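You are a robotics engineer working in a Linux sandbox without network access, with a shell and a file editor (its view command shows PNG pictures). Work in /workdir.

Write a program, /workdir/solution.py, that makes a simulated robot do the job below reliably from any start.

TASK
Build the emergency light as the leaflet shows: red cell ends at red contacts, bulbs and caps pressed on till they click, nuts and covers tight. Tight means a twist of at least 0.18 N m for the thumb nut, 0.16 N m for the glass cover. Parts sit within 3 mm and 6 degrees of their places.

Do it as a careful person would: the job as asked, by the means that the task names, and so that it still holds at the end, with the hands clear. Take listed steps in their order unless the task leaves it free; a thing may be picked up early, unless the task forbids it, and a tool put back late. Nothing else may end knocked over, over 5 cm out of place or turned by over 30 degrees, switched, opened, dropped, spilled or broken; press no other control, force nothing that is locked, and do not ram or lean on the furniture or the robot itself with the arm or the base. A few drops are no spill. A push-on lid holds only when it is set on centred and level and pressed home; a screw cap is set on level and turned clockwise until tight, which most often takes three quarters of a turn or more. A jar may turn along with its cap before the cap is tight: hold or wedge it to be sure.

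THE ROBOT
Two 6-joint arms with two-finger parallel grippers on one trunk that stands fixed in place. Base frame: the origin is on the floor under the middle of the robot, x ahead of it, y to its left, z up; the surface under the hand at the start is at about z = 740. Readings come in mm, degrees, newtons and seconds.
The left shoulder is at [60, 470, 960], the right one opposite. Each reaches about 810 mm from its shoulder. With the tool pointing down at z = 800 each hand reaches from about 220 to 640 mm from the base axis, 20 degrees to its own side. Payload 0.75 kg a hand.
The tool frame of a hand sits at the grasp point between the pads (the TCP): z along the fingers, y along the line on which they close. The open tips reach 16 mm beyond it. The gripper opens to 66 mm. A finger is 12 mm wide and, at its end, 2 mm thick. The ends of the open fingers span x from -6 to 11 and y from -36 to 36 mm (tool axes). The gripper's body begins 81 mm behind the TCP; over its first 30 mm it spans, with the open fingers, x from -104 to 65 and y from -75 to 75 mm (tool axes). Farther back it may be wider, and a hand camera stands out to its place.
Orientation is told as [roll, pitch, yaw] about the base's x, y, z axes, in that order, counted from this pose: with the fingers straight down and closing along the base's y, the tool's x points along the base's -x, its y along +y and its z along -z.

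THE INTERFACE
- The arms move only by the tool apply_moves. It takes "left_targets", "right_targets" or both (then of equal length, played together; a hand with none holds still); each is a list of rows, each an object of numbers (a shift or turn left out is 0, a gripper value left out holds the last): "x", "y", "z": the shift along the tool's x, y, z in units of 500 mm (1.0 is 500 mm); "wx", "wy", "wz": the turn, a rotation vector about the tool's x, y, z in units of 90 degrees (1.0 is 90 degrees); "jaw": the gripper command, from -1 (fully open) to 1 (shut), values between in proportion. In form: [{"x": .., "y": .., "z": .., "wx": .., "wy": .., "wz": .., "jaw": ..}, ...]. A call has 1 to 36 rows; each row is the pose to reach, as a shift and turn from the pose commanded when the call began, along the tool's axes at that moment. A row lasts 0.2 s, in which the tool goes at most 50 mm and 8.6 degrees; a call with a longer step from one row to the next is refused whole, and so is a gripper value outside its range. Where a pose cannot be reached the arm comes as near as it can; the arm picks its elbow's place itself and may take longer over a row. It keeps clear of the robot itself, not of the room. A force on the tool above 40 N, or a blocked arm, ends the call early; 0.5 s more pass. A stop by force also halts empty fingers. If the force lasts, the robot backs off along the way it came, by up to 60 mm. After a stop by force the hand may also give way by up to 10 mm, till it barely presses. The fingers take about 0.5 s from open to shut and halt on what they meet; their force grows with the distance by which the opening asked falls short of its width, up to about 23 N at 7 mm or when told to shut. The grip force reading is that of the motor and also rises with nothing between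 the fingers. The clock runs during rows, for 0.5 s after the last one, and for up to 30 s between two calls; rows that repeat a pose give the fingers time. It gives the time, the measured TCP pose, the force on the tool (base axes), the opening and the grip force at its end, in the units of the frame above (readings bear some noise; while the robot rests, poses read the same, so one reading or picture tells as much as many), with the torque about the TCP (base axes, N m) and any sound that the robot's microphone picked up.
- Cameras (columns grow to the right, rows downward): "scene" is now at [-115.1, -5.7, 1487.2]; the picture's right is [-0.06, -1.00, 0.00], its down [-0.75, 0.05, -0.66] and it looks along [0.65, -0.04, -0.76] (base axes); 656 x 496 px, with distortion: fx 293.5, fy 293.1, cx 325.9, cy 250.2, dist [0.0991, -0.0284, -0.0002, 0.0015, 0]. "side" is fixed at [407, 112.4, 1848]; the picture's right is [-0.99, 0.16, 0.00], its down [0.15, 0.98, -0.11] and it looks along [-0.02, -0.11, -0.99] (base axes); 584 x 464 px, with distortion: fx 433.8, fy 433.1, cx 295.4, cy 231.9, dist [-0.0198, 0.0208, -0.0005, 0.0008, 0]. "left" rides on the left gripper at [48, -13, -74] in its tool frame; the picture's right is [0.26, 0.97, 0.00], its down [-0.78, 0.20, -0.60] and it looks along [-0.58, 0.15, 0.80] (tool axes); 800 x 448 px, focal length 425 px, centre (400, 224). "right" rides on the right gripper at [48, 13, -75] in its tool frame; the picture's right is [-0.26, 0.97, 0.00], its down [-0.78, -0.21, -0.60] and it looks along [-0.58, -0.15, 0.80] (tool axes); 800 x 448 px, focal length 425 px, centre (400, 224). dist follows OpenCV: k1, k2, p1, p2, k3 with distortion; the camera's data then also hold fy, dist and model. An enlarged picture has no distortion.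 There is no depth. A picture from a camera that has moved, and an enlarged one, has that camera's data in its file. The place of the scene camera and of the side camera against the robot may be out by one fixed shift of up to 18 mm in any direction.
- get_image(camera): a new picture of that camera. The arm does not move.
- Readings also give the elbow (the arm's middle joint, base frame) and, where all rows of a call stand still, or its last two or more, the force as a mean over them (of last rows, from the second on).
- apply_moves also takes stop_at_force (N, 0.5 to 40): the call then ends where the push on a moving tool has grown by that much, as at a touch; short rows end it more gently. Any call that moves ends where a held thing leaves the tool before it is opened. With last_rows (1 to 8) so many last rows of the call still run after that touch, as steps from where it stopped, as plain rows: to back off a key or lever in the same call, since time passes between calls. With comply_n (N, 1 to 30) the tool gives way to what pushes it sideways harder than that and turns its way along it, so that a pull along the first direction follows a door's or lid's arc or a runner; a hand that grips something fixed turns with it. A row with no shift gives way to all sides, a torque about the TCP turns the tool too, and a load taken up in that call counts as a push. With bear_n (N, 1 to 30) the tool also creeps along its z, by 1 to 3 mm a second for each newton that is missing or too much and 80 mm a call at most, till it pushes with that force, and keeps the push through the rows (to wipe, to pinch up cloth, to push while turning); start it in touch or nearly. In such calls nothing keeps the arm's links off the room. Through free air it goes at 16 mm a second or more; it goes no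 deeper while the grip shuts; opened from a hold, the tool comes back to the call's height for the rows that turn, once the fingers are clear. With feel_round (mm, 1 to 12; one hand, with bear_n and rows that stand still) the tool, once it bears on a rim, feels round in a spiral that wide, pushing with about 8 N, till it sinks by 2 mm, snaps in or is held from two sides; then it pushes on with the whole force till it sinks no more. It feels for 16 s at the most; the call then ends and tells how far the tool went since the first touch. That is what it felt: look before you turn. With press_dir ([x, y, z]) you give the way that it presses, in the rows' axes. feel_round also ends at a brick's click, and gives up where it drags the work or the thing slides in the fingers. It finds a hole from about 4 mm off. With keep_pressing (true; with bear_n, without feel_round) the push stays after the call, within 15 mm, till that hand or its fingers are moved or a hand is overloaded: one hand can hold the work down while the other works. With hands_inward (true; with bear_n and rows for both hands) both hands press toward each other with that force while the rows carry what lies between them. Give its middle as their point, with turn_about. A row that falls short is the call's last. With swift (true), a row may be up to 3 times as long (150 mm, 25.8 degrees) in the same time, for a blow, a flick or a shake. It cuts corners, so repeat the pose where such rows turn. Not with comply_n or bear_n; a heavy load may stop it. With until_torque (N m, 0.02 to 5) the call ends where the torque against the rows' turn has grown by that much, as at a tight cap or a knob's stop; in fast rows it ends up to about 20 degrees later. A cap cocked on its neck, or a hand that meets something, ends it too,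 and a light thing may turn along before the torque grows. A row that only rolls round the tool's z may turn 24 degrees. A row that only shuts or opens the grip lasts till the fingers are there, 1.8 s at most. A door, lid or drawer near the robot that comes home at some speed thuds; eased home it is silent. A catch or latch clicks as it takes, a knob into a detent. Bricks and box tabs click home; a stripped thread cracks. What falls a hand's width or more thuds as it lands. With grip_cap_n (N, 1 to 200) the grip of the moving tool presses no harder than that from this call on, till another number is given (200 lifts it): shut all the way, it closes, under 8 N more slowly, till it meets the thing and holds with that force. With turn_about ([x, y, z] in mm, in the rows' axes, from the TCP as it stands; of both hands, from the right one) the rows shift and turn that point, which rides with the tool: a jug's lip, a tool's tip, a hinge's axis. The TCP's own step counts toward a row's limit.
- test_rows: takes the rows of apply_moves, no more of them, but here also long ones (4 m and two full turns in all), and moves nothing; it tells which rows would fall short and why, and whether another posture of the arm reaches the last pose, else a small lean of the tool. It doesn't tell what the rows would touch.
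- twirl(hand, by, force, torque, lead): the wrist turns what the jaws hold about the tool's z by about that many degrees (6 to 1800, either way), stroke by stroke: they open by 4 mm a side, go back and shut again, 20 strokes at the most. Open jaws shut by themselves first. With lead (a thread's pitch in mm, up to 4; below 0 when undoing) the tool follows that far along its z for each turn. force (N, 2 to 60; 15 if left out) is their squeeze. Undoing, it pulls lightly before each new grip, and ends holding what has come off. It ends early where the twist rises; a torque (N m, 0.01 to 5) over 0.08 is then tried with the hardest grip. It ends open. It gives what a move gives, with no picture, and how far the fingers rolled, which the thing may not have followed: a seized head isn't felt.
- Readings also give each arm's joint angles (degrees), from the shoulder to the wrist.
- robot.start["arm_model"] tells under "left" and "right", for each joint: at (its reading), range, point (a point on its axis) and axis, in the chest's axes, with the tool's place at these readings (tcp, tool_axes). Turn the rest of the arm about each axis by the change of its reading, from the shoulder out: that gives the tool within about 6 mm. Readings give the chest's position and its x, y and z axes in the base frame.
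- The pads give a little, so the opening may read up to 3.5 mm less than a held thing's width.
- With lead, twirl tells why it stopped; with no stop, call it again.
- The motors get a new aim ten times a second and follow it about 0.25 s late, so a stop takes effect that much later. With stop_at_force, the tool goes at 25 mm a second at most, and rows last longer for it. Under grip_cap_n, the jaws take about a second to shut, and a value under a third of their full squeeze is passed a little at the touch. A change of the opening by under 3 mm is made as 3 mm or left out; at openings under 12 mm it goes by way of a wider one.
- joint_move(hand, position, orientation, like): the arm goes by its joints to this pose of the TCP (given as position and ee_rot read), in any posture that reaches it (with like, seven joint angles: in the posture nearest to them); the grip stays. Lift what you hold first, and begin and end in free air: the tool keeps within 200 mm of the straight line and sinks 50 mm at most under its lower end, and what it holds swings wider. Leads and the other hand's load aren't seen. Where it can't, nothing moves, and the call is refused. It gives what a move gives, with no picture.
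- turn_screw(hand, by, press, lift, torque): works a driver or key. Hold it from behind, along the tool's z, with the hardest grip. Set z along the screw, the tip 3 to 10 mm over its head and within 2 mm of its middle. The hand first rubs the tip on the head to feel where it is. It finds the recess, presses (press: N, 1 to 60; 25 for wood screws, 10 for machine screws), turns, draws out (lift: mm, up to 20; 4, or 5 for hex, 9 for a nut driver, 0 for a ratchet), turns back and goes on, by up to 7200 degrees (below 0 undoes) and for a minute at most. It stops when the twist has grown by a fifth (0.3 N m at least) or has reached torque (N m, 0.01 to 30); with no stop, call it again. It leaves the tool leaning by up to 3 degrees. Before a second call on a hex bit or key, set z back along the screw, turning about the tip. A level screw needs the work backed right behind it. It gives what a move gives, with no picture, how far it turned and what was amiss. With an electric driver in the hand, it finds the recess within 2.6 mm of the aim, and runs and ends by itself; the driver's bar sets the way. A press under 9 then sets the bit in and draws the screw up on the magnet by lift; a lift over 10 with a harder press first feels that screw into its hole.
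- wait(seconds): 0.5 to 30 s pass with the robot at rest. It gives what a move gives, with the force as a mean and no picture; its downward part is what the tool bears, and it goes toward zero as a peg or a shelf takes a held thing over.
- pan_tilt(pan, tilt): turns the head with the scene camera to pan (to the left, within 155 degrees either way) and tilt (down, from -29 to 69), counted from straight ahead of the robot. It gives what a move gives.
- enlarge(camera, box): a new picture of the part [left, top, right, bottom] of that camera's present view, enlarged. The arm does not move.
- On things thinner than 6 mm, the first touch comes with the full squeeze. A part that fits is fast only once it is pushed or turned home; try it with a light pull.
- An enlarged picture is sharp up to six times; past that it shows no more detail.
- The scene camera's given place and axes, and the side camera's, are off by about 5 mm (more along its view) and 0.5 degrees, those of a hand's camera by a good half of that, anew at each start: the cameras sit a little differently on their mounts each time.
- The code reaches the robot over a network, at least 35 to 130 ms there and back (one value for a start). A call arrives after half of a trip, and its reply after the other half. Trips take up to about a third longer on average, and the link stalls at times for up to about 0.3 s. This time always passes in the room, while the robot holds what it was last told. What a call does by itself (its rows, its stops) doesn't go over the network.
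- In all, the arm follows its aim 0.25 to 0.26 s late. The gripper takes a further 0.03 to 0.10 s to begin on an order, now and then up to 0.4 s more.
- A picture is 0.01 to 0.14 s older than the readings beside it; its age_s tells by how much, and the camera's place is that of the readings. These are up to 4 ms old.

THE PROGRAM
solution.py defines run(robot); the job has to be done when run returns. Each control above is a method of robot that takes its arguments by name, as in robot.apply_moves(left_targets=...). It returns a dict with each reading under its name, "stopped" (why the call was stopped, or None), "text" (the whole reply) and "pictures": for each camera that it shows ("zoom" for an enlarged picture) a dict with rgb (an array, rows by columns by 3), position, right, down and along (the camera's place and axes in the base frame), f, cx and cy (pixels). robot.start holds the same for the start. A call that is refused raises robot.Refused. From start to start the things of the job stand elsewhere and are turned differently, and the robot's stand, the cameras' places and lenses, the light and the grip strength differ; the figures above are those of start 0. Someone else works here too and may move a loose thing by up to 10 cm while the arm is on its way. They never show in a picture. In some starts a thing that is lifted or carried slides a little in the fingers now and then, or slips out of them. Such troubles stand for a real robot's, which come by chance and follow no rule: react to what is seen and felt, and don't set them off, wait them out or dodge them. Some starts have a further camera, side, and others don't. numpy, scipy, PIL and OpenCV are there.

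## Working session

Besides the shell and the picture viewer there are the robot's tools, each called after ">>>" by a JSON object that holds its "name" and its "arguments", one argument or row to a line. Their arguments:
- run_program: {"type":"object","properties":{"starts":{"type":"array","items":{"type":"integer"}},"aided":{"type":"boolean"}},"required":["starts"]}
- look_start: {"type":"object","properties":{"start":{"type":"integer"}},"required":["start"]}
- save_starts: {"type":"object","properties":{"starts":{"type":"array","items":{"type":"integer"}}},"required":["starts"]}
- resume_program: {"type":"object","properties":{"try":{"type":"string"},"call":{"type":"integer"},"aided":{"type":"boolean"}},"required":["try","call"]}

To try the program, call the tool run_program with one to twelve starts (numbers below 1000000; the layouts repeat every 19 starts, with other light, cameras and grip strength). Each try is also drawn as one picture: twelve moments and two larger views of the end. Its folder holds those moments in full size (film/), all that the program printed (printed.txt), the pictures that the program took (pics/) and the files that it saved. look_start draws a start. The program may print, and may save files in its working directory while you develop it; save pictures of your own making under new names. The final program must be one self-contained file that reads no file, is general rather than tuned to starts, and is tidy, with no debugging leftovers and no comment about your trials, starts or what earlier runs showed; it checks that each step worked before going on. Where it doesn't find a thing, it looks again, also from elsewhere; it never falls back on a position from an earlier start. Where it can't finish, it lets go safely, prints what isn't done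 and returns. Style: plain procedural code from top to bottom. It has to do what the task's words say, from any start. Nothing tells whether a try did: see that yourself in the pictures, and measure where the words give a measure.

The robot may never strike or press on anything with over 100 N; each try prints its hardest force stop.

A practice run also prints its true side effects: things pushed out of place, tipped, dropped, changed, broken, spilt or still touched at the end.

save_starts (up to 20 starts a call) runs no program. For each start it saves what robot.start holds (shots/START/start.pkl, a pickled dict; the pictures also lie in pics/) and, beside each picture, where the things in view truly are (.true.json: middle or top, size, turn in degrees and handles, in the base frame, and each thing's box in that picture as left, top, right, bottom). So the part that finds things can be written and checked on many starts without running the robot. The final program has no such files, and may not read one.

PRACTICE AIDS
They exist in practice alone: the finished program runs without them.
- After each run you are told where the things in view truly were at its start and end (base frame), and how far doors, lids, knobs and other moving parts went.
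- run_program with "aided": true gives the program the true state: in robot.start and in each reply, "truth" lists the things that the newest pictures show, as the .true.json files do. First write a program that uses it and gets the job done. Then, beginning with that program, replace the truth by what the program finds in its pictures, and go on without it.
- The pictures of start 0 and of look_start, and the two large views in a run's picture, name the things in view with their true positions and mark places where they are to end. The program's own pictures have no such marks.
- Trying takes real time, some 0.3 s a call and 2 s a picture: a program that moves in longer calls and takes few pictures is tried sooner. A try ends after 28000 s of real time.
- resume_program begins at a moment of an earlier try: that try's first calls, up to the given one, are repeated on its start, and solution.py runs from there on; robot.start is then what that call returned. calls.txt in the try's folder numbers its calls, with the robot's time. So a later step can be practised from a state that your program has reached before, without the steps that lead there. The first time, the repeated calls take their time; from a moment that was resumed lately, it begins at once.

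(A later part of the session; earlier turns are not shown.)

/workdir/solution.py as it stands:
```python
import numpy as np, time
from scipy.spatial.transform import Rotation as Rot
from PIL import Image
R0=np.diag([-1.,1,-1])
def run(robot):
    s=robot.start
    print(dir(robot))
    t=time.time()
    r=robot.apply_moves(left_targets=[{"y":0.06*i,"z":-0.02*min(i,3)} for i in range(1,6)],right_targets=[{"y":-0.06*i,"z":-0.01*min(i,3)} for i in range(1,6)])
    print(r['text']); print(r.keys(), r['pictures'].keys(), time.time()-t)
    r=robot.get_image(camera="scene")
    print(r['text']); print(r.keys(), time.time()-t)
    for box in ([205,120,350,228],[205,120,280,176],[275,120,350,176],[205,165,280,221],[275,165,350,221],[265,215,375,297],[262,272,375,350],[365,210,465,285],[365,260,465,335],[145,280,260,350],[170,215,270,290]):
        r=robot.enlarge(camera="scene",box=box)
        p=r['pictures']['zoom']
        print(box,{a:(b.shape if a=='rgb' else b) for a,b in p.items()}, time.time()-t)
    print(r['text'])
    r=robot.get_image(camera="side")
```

View /workdir/v/a.png

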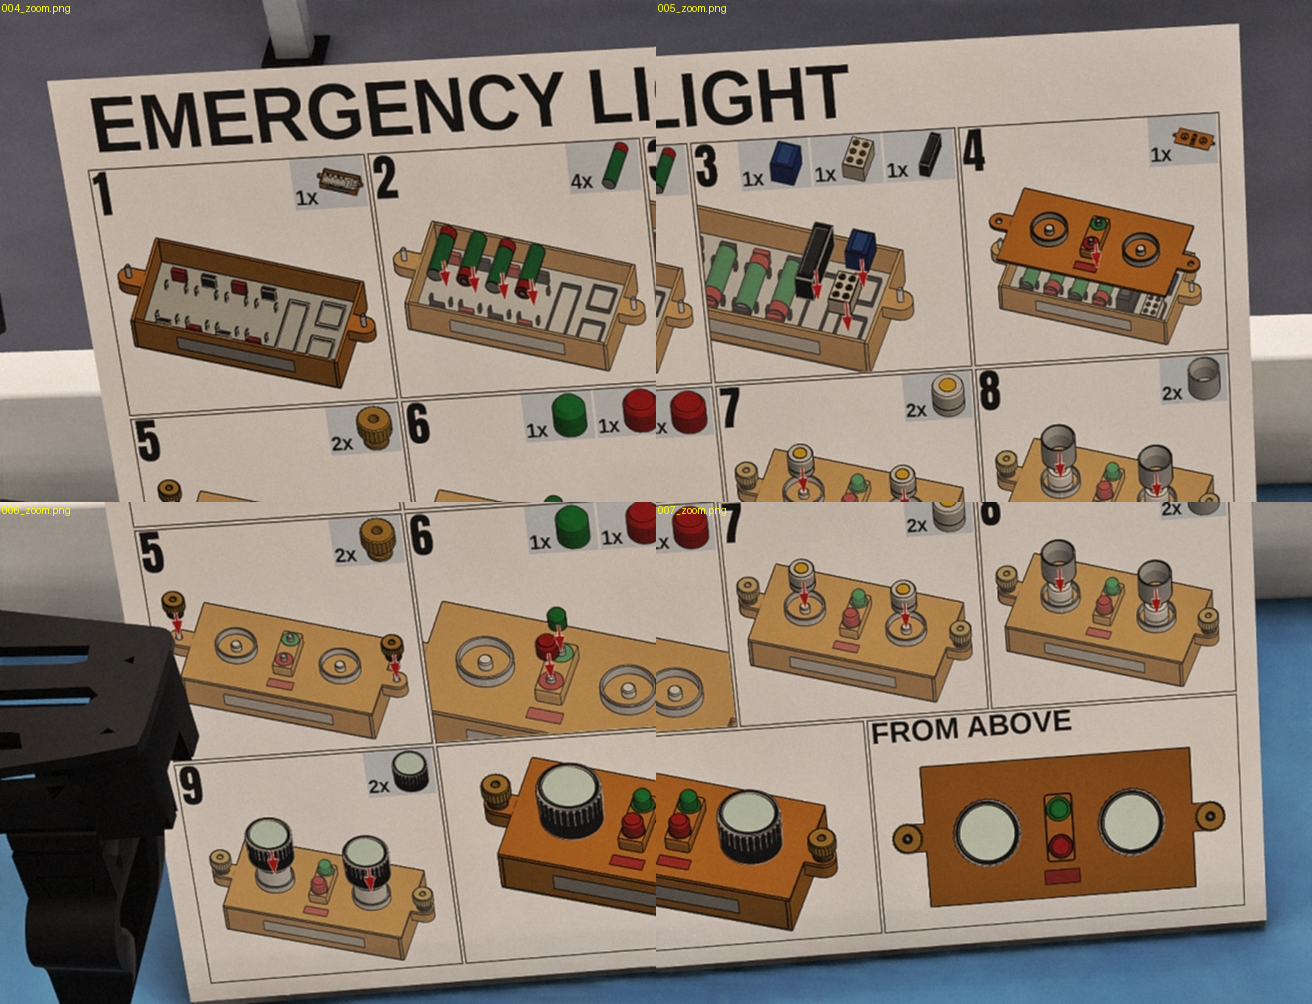

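View /workdir/v/b.png

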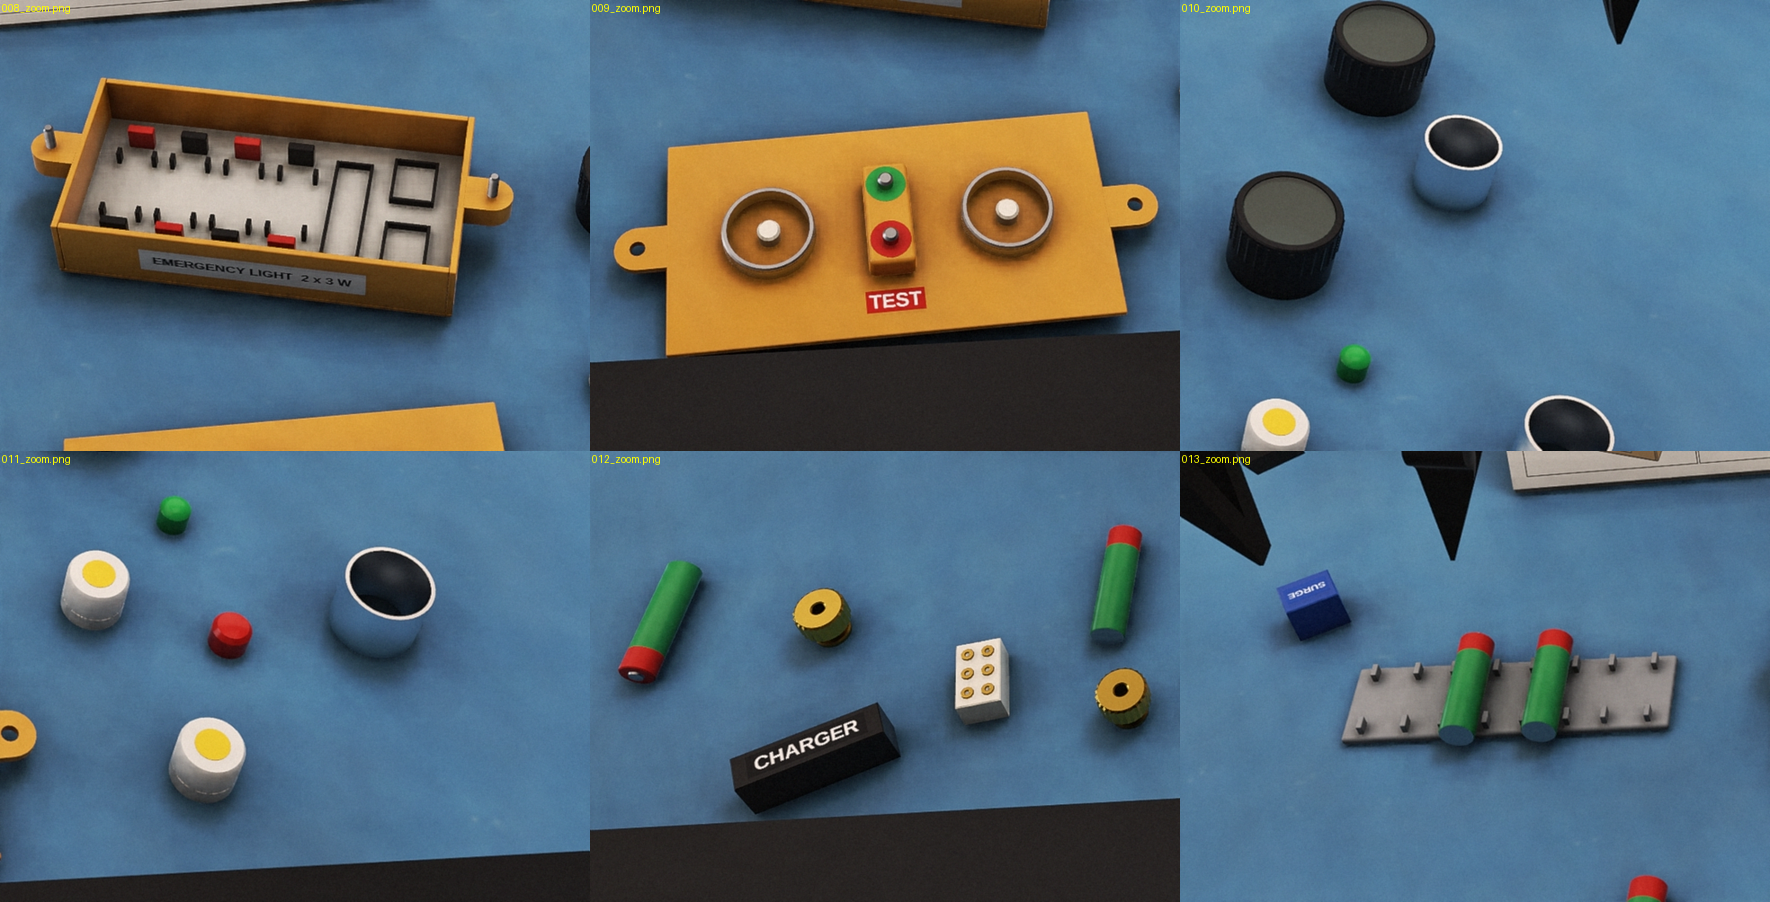

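```bash
cd /workdir; python3 - <<'EOF'
import json,glob,pickle
from PIL import Image, ImageDraw
import numpy as np
M=Image.new('RGB',(5*390,4*310))
M2=Image.new('RGB',(4*480,5*330))
for s in range(19):
    d=pickle.load(open(f'shots/{s}/start.pkl','rb'))
    im=Image.fromarray(d['pictures']['side']['rgb']).resize((390,310),Image.LANCZOS)
    M.paste(im,((s%5)*390,(s//5)*310))
    im=Image.fromarray(d['pictures']['scene']['rgb']).crop((88,70,568,400))
    M2.paste(im,((s%4)*480,(s//4)*330))
    T={}
    for f in glob.glob(f'shots/{s}/pics/*.true.json'):
        for t in json.load(open(f))['things']:
            T[(t['name'],tuple(t['centre']))]=t
    print(s, d['head pan, tilt'], d['pictures']['scene']['position'], d['pictures']['scene']['f'],d['pictures']['scene']['rgb'].shape, d['pictures']['left']['f'], d['pictures']['side']['position'])
    print('   ','; '.join(f"{k[0].split()[-1]} {int(k[1][0])},{int(k[1][1])},{int(k[1][2])} y{int(t['yaw'])}" + (f" t{t['tilt']}" if t['tilt'] else '') for k,t in sorted(T.items())))
M.save('v/a.png');M2.save('v/b.png')
EOF
```

```text
0 [-3.6, 49.0] [-115.1   -5.7 1487.2] 293.5 (496, 656, 3) 425.4 [ 407.   112.4 1848. ]
    cell 331,426,749 y174; cell 341,189,749 y-2; cell 500,254,754 y0; cell 500,296,754 y0; module 246,323,754 y-158; housing 493,-6,770 y-102; plate 280,-9,765 y-88; cover 487,-219,760 y-73; terminal 286,251,749 y-81; bulb 269,-227,753 y-85; bulb 363,-193,753 y-20; reflector 345,-327,757 y-176; reflector 535,-324,757 y98; module 566,391,752 y28; nut 269,176,752 y88; nut 325,338,752 y99
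1 [10.7, 50.0] [-117.7   16.9 1485.6] 297.5 (496, 656, 3) 425.4 [ 235.   209.3 1809.4]
    cell 483,309,754 y3; cell 564,333,749 y-71; cell 607,246,749 y-139; cell 683,334,749 y-18; module 409,254,754 y-24; housing 478,46,770 y-89; plate 285,72,765 y-97; cover 496,-169,760 y-69; terminal 330,414,749 y-162; bulb 386,-156,753 y-83; bulb 422,-253,753 y-129; reflector 277,-319,757 y168; reflector 494,-348,757 y-72; module 344,474,752 y-78; nut 238,348,752 y-166; nut 321,267,752 y-153
2 [7.0, 61.6] [-132.6    9.2 1468.7] 238.6 (496, 656, 3) 425.4 [ 591.    53.9 1784.9]
    cell 448,314,754 y-1; cell 449,356,754 y-1; cell 540,309,749 y-148; cell 558,212,749 y94; module 365,413,754 y173; housing 456,18,770 y-95; plate 245,28,765 y-98; cover 402,-250,760 y73; terminal 350,253,749 y118; bulb 286,-186,753 y-89; bulb 388,-167,753 y-30; reflector 281,-370,757 y80; reflector 575,-169,757 y-129; module 321,354,752 y-98; nut 241,357,752 y114; nut 279,228,752 y68
3 [-3.7, 63.1] [-134.4   -4.7 1466.8] 260.4 (496, 656, 3) 425.4 [ 189.   -35.1 1839.5]
    cell 218,149,749 y12; cell 367,320,749 y-97; cell 465,244,754 y2; cell 467,202,754 y2; module 541,-23,754 y92; housing 425,-50,770 y-90; plate 273,-37,765 y-95; cover 529,-292,760 y-25; terminal 523,19,749 y-78; bulb 369,-235,753 y-12; bulb 444,-269,753 y-88; reflector 318,-410,757 y74; reflector 556,-118,757 y-171; module 538,221,752 y27; nut 260,206,752 y104; nut 321,152,752 y75
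4 [5.7, 57.2] [-125.9    8.1 1474.8] 277.5 (496, 656, 3) 425.4 [ 375.5  252.7 2178. ]
    cell 414,281,749 y-75; cell 427,463,749 y-94; cell 490,357,754 y7; cell 496,315,754 y7; module 532,511,754 y62; housing 484,87,770 y-88; plate 311,109,765 y-93; cover 566,-127,760 y-69; terminal 272,443,749 y51; bulb 359,-74,753 y-134; bulb 383,-139,753 y-139; reflector 255,-263,757 y-136; reflector 472,-110,757 y-166; module 349,407,752 y-66; nut 330,317,752 y-95; nut 401,385,752 y14
5 [-5.6, 58.8] [-128.2   -7.7 1472.6] 292.6 (496, 656, 3) 425.4 [ 152.4  123.5 1827.9]
    cell 463,289,754 y9; cell 470,248,754 y9; cell 539,232,749 y-73; cell 576,342,749 y63; module 324,207,754 y161; housing 416,4,770 y-90; plate 234,-50,765 y-97; cover 569,-231,760 y-31; terminal 386,259,749 y-8; bulb 338,-297,753 y144; bulb 357,-222,753 y70; reflector 265,-336,757 y53; reflector 493,-322,757 y-40; module 249,299,752 y-29; nut 324,276,752 y-89; nut 344,355,752 y-160
6 [12.7, 49.3] [-117.5   20.1 1486.8] 250.9 (496, 656, 3) 425.4 [ 261.1  319.1 1837.7]
    cell 547,355,754 y-9; cell 560,438,754 y-9; cell 631,295,749 y100; cell 741,378,749 y-79; module 423,375,754 y22; housing 516,120,770 y-89; plate 334,134,765 y-86; cover 599,-128,760 y-175; terminal 301,533,749 y-155; bulb 350,-53,753 y176; bulb 466,-135,753 y14; reflector 438,-292,757 y148; reflector 545,-233,757 y93; module 551,573,752 y-119; nut 365,388,752 y-111; nut 479,325,752 y-108
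7 [15.0, 60.3] [-132.7   19.9 1470.5] 315.8 (496, 656, 3) 425.4 [ 163.7  321.5 1824.8]
    cell 383,486,749 y79; cell 388,380,749 y105; cell 450,312,754 y0; cell 531,362,749 y-120; module 314,473,754 y87; housing 439,115,770 y-80; plate 252,98,765 y-88; cover 563,-142,760 y-80; terminal 244,537,749 y-79; bulb 298,-103,753 y-96; bulb 411,-80,753 y-157; reflector 205,-243,757 y-159; reflector 481,-94,757 y-135; module 232,354,752 y179; nut 282,340,752 y-34; nut 334,335,752 y61
8 [-5.6, 45.1] [-111.1   -9.5 1493.6] 253.3 (496, 656, 3) 425.4 [ -25.5   -6.2 1798. ]
    cell 428,224,754 y1; cell 510,416,749 y-20; cell 580,340,749 y-28; cell 637,233,749 y108; module 311,425,754 y-29; housing 464,-24,770 y-94; plate 265,0,765 y-90; cover 458,-226,760 y-129; terminal 519,177,749 y86; bulb 298,-232,753 y-111; bulb 332,-359,753 y-9; reflector 372,-226,757 y-20; reflector 544,-260,757 y77; module 358,221,752 y65; nut 307,242,752 y-130; nut 370,154,752 y-72
9 [1.8, 55.7] [-123.6    2.8 1476.8] 313.9 (496, 656, 3) 425.4 [ 301.  156. 1820.]
    cell 517,354,754 y-14; cell 527,395,754 y-14; cell 610,209,749 y-14; cell 641,353,749 y125; module 409,339,754 y36; housing 514,32,770 y-92; plate 340,30,765 y-99; cover 648,-115,760 y-107; terminal 613,265,749 y-89; bulb 450,-231,753 y-1; bulb 569,-174,753 y99; reflector 533,-351,757 y9; reflector 717,-234,757 y-14; module 492,220,752 y156; nut 289,276,752 y-70; nut 381,234,752 y-75
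10 [1.9, 45.8] [-111.3    3.2 1492.6] 264.0 (496, 656, 3) 425.4 [ 772.2   97.6 1809.3]
    cell 472,385,754 y5; cell 484,260,754 y5; cell 572,405,749 y161; cell 574,306,749 y-64; module 514,526,754 y157; housing 522,56,770 y92; plate 296,14,765 y-84; cover 575,-138,760 y-174; terminal 430,471,749 y161; bulb 420,-258,753 y2; bulb 507,-133,753 y-122; reflector 276,-324,757 y118; reflector 512,-306,757 y-91; module 375,200,752 y-157; nut 320,255,752 y-105; nut 380,369,752 y160
11 [-10.2, 61.0] [-132.2  -13.5 1469.6] 256.6 (496, 656, 3) 425.4 [ 208.1  -20.7 1848.4]
    cell 496,156,754 y-10; cell 503,197,754 y-10; cell 508,414,749 y-96; cell 663,239,749 y-125; module 610,128,754 y-9; housing 464,-49,770 y-90; plate 288,-35,765 y-83; cover 528,-319,760 y-11; terminal 375,163,749 y-147; bulb 427,-228,753 y-154; bulb 430,-318,753 y68; reflector 607,-380,757 y-85; reflector 616,-9,757 y-104; module 405,338,752 y-163; nut 266,264,752 y-52; nut 320,159,752 y45
12 [4.9, 56.9] [-125.5    7.  1475.2] 321.8 (496, 656, 3) 425.4 [ 163.3  389.7 1778. ]
    cell 437,425,749 y93; cell 509,412,754 y-7; cell 590,242,749 y-68; cell 611,320,749 y152; module 358,481,754 y139; housing 473,102,770 y-90; plate 300,73,765 y-91; cover 524,-109,760 y-135; terminal 396,329,749 y155; bulb 387,-174,753 y47; bulb 403,-90,753 y-14; reflector 447,-265,757 y-26; reflector 579,3,757 y163; module 575,146,752 y178; nut 282,302,752 y50; nut 360,244,752 y-91
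13 [-2.0, 57.9] [-126.6   -2.8 1473.8] 310.7 (496, 656, 3) 425.4 [ 375.5  130.7 1828.1]
    cell 500,304,754 y0; cell 500,346,754 y0; cell 500,388,754 y0; cell 576,250,749 y-118; module 420,258,754 y172; housing 464,30,770 y-92; plate 284,27,765 y-93; cover 636,-160,760 y-178; terminal 421,341,749 y147; bulb 353,-231,753 y97; bulb 387,-174,753 y-152; reflector 403,-343,757 y163; reflector 544,-183,757 y14; module 267,256,752 y175; nut 266,366,752 y-54; nut 324,223,752 y-111
14 [12.6, 48.5] [-116.5   20.3 1488.1] 294.7 (496, 656, 3) 425.4 [ 266.3 -171.8 1837.7]
    cell 416,329,749 y-24; cell 534,383,754 y6; cell 538,342,754 y6; cell 669,478,749 y-65; module 505,526,754 y145; housing 537,112,770 y-93; plate 340,124,765 y-91; cover 609,-112,760 y-49; terminal 616,332,749 y49; bulb 507,-125,753 y-54; bulb 556,-186,753 y-84; reflector 361,-288,757 y166; reflector 449,-271,757 y-7; module 351,403,752 y-132; nut 332,345,752 y-114; nut 426,409,752 y-107
15 [5.2, 44.8] [-110.6    8.9 1494.1] 237.2 (496, 656, 3) 425.4 [ 447.3  496.9 2221.2]
    cell 423,473,749 y174; cell 558,339,749 y-91; cell 622,412,754 y-2; cell 623,454,754 y-2; module 591,588,754 y-18; housing 510,126,770 y-93; plate 352,154,765 y-93; cover 452,-84,760 y-102; terminal 393,381,749 y112; bulb 328,-40,753 y-69; bulb 375,-114,753 y-53; reflector 389,-195,757 y69; reflector 500,-168,757 y120; module 380,566,752 y165; nut 314,375,752 y-105; nut 348,445,752 y120
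16 [0.4, 57.3] [-1.2560e+02  5.0000e-01  1.4747e+03] 273.4 (496, 656, 3) 425.4 [ 535.     3.6 1808.7]
    cell 363,339,749 y164; cell 408,541,749 y180; cell 492,359,754 y-27; cell 511,397,754 y-27; module 377,270,754 y98; housing 475,100,770 y-90; plate 304,91,765 y-89; cover 476,-176,760 y22; terminal 358,486,749 y59; bulb 340,-99,753 y-158; bulb 405,-119,753 y11; reflector 263,-171,757 y-19; reflector 582,-118,757 y104; module 584,161,752 y-137; nut 247,296,752 y-92; nut 264,366,752 y-65
17 [6.3, 49.7] [-116.3   10.  1486.1] 297.5 (496, 656, 3) 425.4 [ 725.8  217.6 1802.3]
    cell 368,457,749 y26; cell 475,382,754 y3; cell 477,340,754 y3; cell 625,192,749 y94; module 413,360,754 y8; housing 456,77,770 y-92; plate 298,156,765 y-90; cover 575,-15,760 y-59; terminal 615,463,749 y-147; bulb 354,-47,753 y-75; bulb 593,-126,753 y9; reflector 398,-181,757 y1; reflector 474,-167,757 y-88; module 361,579,752 y0; nut 256,436,752 y161; nut 315,342,752 y154
18 [8.4, 53.5] [-121.4   12.6 1480.2] 233.5 (496, 656, 3) 425.4 [ 184.4  253.4 1869.3]
    cell 362,373,754 y7; cell 367,331,754 y7; cell 500,269,749 y-3; cell 545,459,749 y68; module 418,572,754 y-123; housing 416,54,770 y-90; plate 244,114,765 y-87; cover 477,-155,760 y109; terminal 255,505,749 y-12; bulb 340,-135,753 y-73; bulb 396,-159,753 y90; reflector 444,-235,757 y27; reflector 531,128,757 y-38; module 572,292,752 y-92; nut 220,381,752 y-62; nut 296,298,752 y-19
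```

View /workdir/v/b.png

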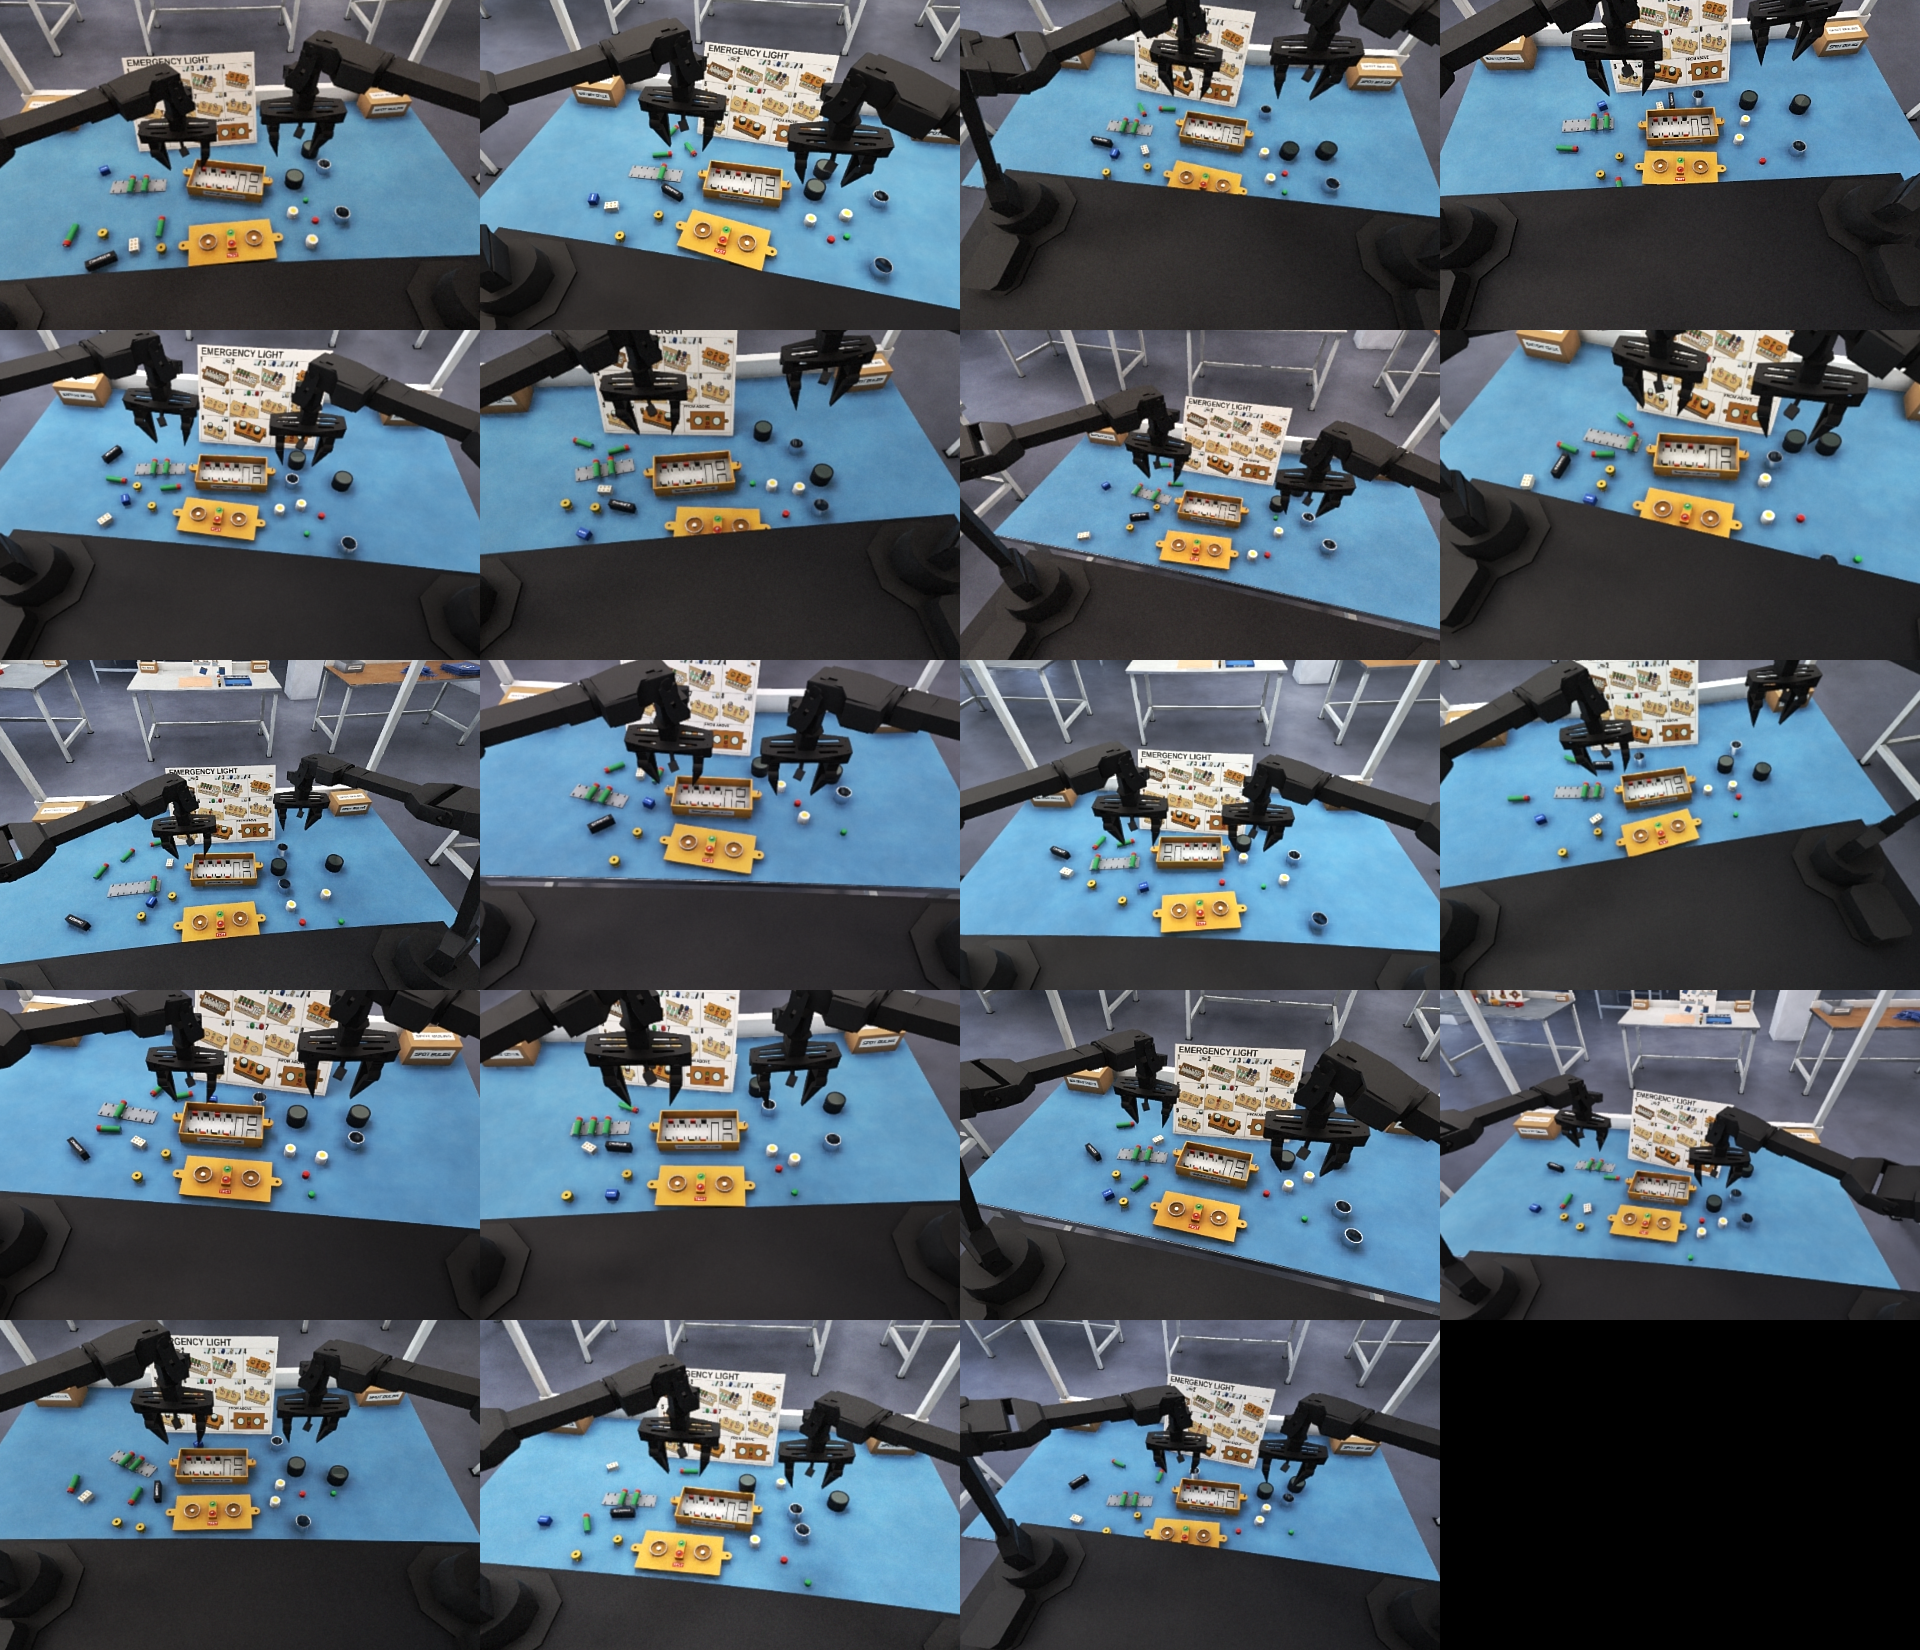

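```bash
cd /workdir; mkdir -p dev; cat > dev/base0.py <<'EOF'
import numpy as np, time, json, cv2
from scipy.spatial.transform import Rotation as Rot
R0=np.diag([-1.,1,-1])
np.set_printoptions(precision=2,suppress=True,linewidth=200)
S={}
def call(name,**kw):
    r=getattr(S['robot'],name)(**kw)
    S['n']+=1
    if 'left_position' in r: S['r']=r
    with open('log.jsonl','a') as f:
        f.write(json.dumps(dict(n=S['n'],name=name,tag=S.get('tag'),kw=kw,r={k:v for k,v in r.items() if k not in('pictures',)},cmd={h:[S['cmd'][h][0].tolist(),S['cmd'][h][1].tolist()] for h in S['cmd']}),default=lambda o:np.asarray(o).tolist())+'\n')
    return r
def rpy(a): return Rot.from_euler('xyz',a,degrees=True).as_matrix()@R0
def pose(h): return np.array(S['r'][h+'_position']),rpy(S['r'][h+'_ee_rot'])
def init(robot):
    S.update(robot=robot,r=robot.start,n=0)
    S['cmd']={h:(np.array(robot.start[h+'_position']),R0.copy()) for h in('left','right')}
def rows_for(d,w,n,jaw=None):
    out=[]
    for i in range(1,n+1):
        s=i/n
        r=dict(zip(('x','y','z','wx','wy','wz'),[float(v) for v in list(d*s/500)+list(w*s/90)]))
        if jaw is not None: r['jaw']=jaw
        out.append(r)
    return out
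def cmd_to(h,p,R,step=40,jaw=None,hold=0,**kw):
    p0,Rc=S['cmd'][h]
    d=Rc.T@(np.array(p)-p0); w=Rot.from_matrix(Rc.T@R).as_rotvec(degrees=True)
    n=max(1,int(np.ceil(max(np.linalg.norm(d)/step,np.linalg.norm(w)/8))))
    rows=rows_for(d,w,n,jaw); rows+=[rows[-1]]*hold
    S['cmd'][h]=(np.array(p,float),R)
    return call('apply_moves',**{h+'_targets':rows},**kw)
def err(h):
    p,R=pose(h); pc,Rc=S['cmd'][h]
    return p-pc,Rot.from_matrix(R@Rc.T).as_rotvec(degrees=True)
def pic(c,box=None):
    if box is None: return call('get_image',camera=c)['pictures'][c]
    return call('enlarge',camera=c,box=[float(b) for b in box])['pictures']['zoom']
EOF
cat > dev/e1.py <<'EOF'
def run(robot):
    init(robot)
    cmd_to('right',[300,-380,1000],R0)
    h='left'
    def show(t):
        e=err(h); print(t,S['n'],e[0],e[1],S['r'][h+'_wrist_force'],S['r'][h+'_joint angles'],S['r']['stopped'])
    P=np.array([450.,0,900])
    cmd_to(h,P,R0); show('go')
    call('wait',seconds=1); show('wait')
    call('wait',seconds=3); show('wait')
    for ax in range(3):
        for d in (1,2,3,4,5,6,8,10,9,8,7,6,5,4,3,2,1,0):
            q=P.copy(); q[ax]+=d
            cmd_to(h,q,R0); show(f'ax{ax} {d}')
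    for yaw in (1,2,3,2,1,0):
        cmd_to(h,P,rpy([0,0,yaw])); show(f'yaw {yaw}')
    for a in (1,2,3,2,1,0):
        cmd_to(h,P,rpy([a,0,0])); show(f'roll {a}')
    for a in (1,2,3,2,1,0):
        cmd_to(h,P,rpy([0,a,0])); show(f'pitch {a}')
    for p,a in (([440,0,900],[0,0,0]),([440,0,860],[0,0,0]),([400,0,950],[0,0,0]),([490,-60,900],[0,0,60]),([490,60,900],[0,0,-60]),([560,0,900],[0,0,-120]),([400,0,900],[0,0,0]),([480,0,900],[0,20,0]),([260,0,900],[0,0,0]),([260,0,850],[0,0,0]),([280,30,850],[0,0,-70]),([280,250,850],[0,0,0]),([250,320,820],[0,0,0]),([470,270,850],[0,0,0]),([540,390,820],[0,0,0])):
        cmd_to(h,p,rpy(a),hold=1); show(str(p)+str(a)); pic(h)
    cmd_to(h,[300,380,1000],R0)
    h='right'
    for p,a in (([440,0,900],[0,0,0]),([440,0,860],[0,0,0]),([400,0,950],[0,0,0]),([490,-60,900],[0,0,60]),([490,60,900],[0,0,-60]),([560,0,900],[0,0,120]),([400,0,900],[0,0,0]),([480,0,900],[0,20,0]),([260,0,900],[0,0,0]),([260,0,850],[0,0,0]),([280,-30,850],[0,0,70]),([280,-230,850],[0,0,0]),([340,-220,810],[0,0,0]),([470,-270,850],[0,0,0]),([330,-327,820],[0,0,0])):
        cmd_to(h,p,rpy(a),hold=1); show(str(p)+str(a)); pic(h)
EOF
cat dev/base0.py dev/e1.py > solution.py
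```

```text
(no output)
```

>>> {"name": "run_program", "arguments": {
  "starts": [0]
}}

```text
start 0: the program ran to its end; ended at 131 s after 137 calls; force stops 0; side effects: none; picture: runs/004_start0/film.png
truly, at the start (base frame, mm): emergency light housing middle [493.0, -6.0, 770.0], turned -102.0 degrees; battery cell middle [331.0, 426.0, 749.0], turned 174.0 degrees; battery cell middle [500.0, 296.0, 754.0], turned 0.0 degrees; battery cell middle [500.0, 254.0, 754.0], turned 0.0 degrees; battery cell middle [341.0, 189.0, 749.0], turned -2.0 degrees; charger module middle [246.0, 323.0, 754.0], turned -158.0 degrees; mains terminal middle [286.0, 251.0, 749.0], turned -81.0 degrees; surge module middle [566.0, 391.0, 752.0], turned 28.0 degrees; front plate middle [280.0, -9.0, 765.0], turned -88.0 degrees; spot reflector middle [345.0, -327.0, 757.0], turned -176.0 degrees; spot reflector middle [535.0, -324.0, 757.0], turned 98.0 degrees; thumb nut middle [269.0, 176.0, 752.0], turned 88.0 degrees; spot bulb middle [363.0, -193.0, 753.0], turned -20.0 degrees; glass cover middle [487.0, -219.0, 760.0], turned -73.0 degrees; thumb nut middle [325.0, 338.0, 752.0], turned 99.0 degrees; spot bulb middle [269.0, -227.0, 753.0], turned -85.0 degrees
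truly, at the end (base frame, mm): emergency light housing middle [493.0, -6.0, 770.0], turned -102.0 degrees; battery cell middle [331.0, 426.0, 749.0], turned 174.0 degrees; battery cell middle [500.0, 296.0, 754.0], turned 0.0 degrees; battery cell middle [500.0, 254.0, 754.0], turned 0.0 degrees; battery cell middle [341.0, 189.0, 749.0], turned -2.0 degrees; charger module middle [246.0, 323.0, 754.0], turned -158.0 degrees; mains terminal middle [286.0, 251.0, 749.0], turned -81.0 degrees; surge module middle [566.0, 391.0, 752.0], turned 28.0 degrees; front plate middle [280.0, -9.0, 765.0], turned -88.0 degrees; spot reflector middle [345.0, -327.0, 757.0], turned -176.0 degrees; spot reflector middle [535.0, -324.0, 757.0], turned 98.0 degrees; thumb nut middle [269.0, 176.0, 752.0], turned 88.0 degrees; spot bulb middle [363.0, -193.0, 753.0], turned -20.0 degrees; glass cover middle [487.0, -219.0, 760.0], turned -73.0 degrees; thumb nut middle [325.0, 338.0, 752.0], turned 99.0 degrees; spot bulb middle [269.0, -227.0, 753.0], turned -85.0 degrees
4, 0.0, 141.6, -0.1, 58.6, 64.9] None
[250, 320, 820][0, 0, 0] 101 [-108.4   25.4   65.1] [ 0.01 -0.1   7.3 ] [3.6, -7.7, 1.2] [56.8, -31.0, 0.0, 153.9, 0.0, 57.0, 64.1] None
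[470, 270, 850][0, 0, 0] 103 [-108.3   53.4   61.2] [-0.22  0.29  7.3 ] [-9.9, 3.5, -1.7] [25.7, 2.8, 0.0, 116.3, 0.4, 61.1, 32.8] None
[540, 390, 820][0, 0, 0] 105 [-128.    59.3   62. ] [-0.36  0.88  7.5 ] [-10.8, 0.5, 1.3] [3.1, 8.9, 0.0, 114.5, 0.6, 57.4, 10.3] None
[440, 0, 900][0, 0, 0] 108 [ -7.2 -17.3   7.2] [-0.   0.2  0.2] [0.7, 1.2, 2.8] [50.5, 62.5, 0.0, 15.7, 0.2, 102.0, 50.2] None
[440, 0, 860][0, 0, 0] 110 [-11.7 -22.7 -14.5] [-2.2   2.1   0.24] [0.9, 1.0, -4.1] [50.5, 60.4, 0.0, 31.7, 0.2, 90.9, 50.2] None
[400, 0, 950][0, 0, 0] 112 [ -7.7 -18.4 -13.1] [-2.    1.69  0.33] [0.8, -0.2, -6.9] [53.6, 51.5, 0.0, 31.5, 0.2, 99.6, 53.3] None
[490, -60, 900][0, 0, 60] 114 [ -8.8 -17.6   2.5] [-0.85  0.72 -0.1 ] [-14.5, -13.0, -2.6] [43.0, 55.3, 0.0, 30.8, -0.2, 95.1, -16.9] None
[490, 60, 900][0, 0, -60] 116 [  -9.2 -122.8    1.7] [ -0.09   1.06 104.5 ] [-8.1, -7.3, -0.1] [44.1, 63.3, 0.0, 15.3, -0.2, 102.3, -0.4] None
[560, 0, 900][0, 0, 120] 118 [-78.7 -62.4  -5.1] [ -1.29   0.03 -72.4 ] [5.4, 4.8, -0.8] [44.1, 64.0, 0.0, 15.2, -0.2, 102.1, -3.6] None
[400, 0, 900][0, 0, 0] 120 [ 78.8 -59.5  -1.7] [-0.35  0.86 44.1 ] [-5.2, -5.5, -0.2] [44.4, 63.7, 0.0, 15.2, 0.0, 102.1, 0.3] None
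[480, 0, 900][0, 20, 0] 122 [ -1.2 -59.5  -1.3] [  7.35 -18.14  43.68] [-5.2, -4.1, -0.8] [44.5, 63.7, 0.0, 15.1, 0.0, 102.2, 0.3] None
[260, 0, 900][0, 0, 0] 124 [  69.5 -203.8  -73.6] [  7.24 -17.96  43.49] [8.5, 8.0, -4.9] [44.8, 11.5, 0.0, 127.7, -0.7, 22.0, 1.4] None
[260, 0, 850][0, 0, 0] 126 [  79.5 -193.1  -67.5] [  7.35 -18.37  43.76] [-5.9, -6.3, 4.2] [44.8, 20.5, 0.0, 125.7, -1.0, 14.6, 1.6] None
[280, -30, 850][0, 0, 70] 128 [  93.6 -168.7  -59.9] [  7.74 -18.51  43.56] [-8.4, -6.4, 2.2] [40.2, 21.6, 0.0, 121.0, 4.6, 17.9, -78.0] None
[280, -230, 850][0, 0, 0] 130 [ 230.2 -110.2  -61.5] [  7.74 -18.66  44.07] [-10.7, -2.3, 3.2] [11.6, 29.8, 0.0, 105.8, 21.9, 29.6, -50.8] None
[340, -220, 810][0, 0, 0] 132 [212.8 -64.6 -37.8] [  7.82 -18.62  43.99] [-11.8, -3.5, 2.4] [17.2, 39.5, 0.0, 90.6, 16.5, 33.4, -39.8] None
[470, -270, 850][0, 0, 0] 134 [200.6  22.7   0.2] [  7.94 -18.34  43.55] [-25.6, -8.7, -0.9] [17.3, 60.7, 0.0, 32.3, 9.7, 69.9, -28.8] None
[330, -327, 820][0, 0, 0] 136 [287.1 -44.8 -58.4] [  8.44 -17.26  43.43] [18.6, 1.7, -7.4] [5.6, 48.6, 0.0, 74.2, 17.9, 44.6, -49.7] None
```

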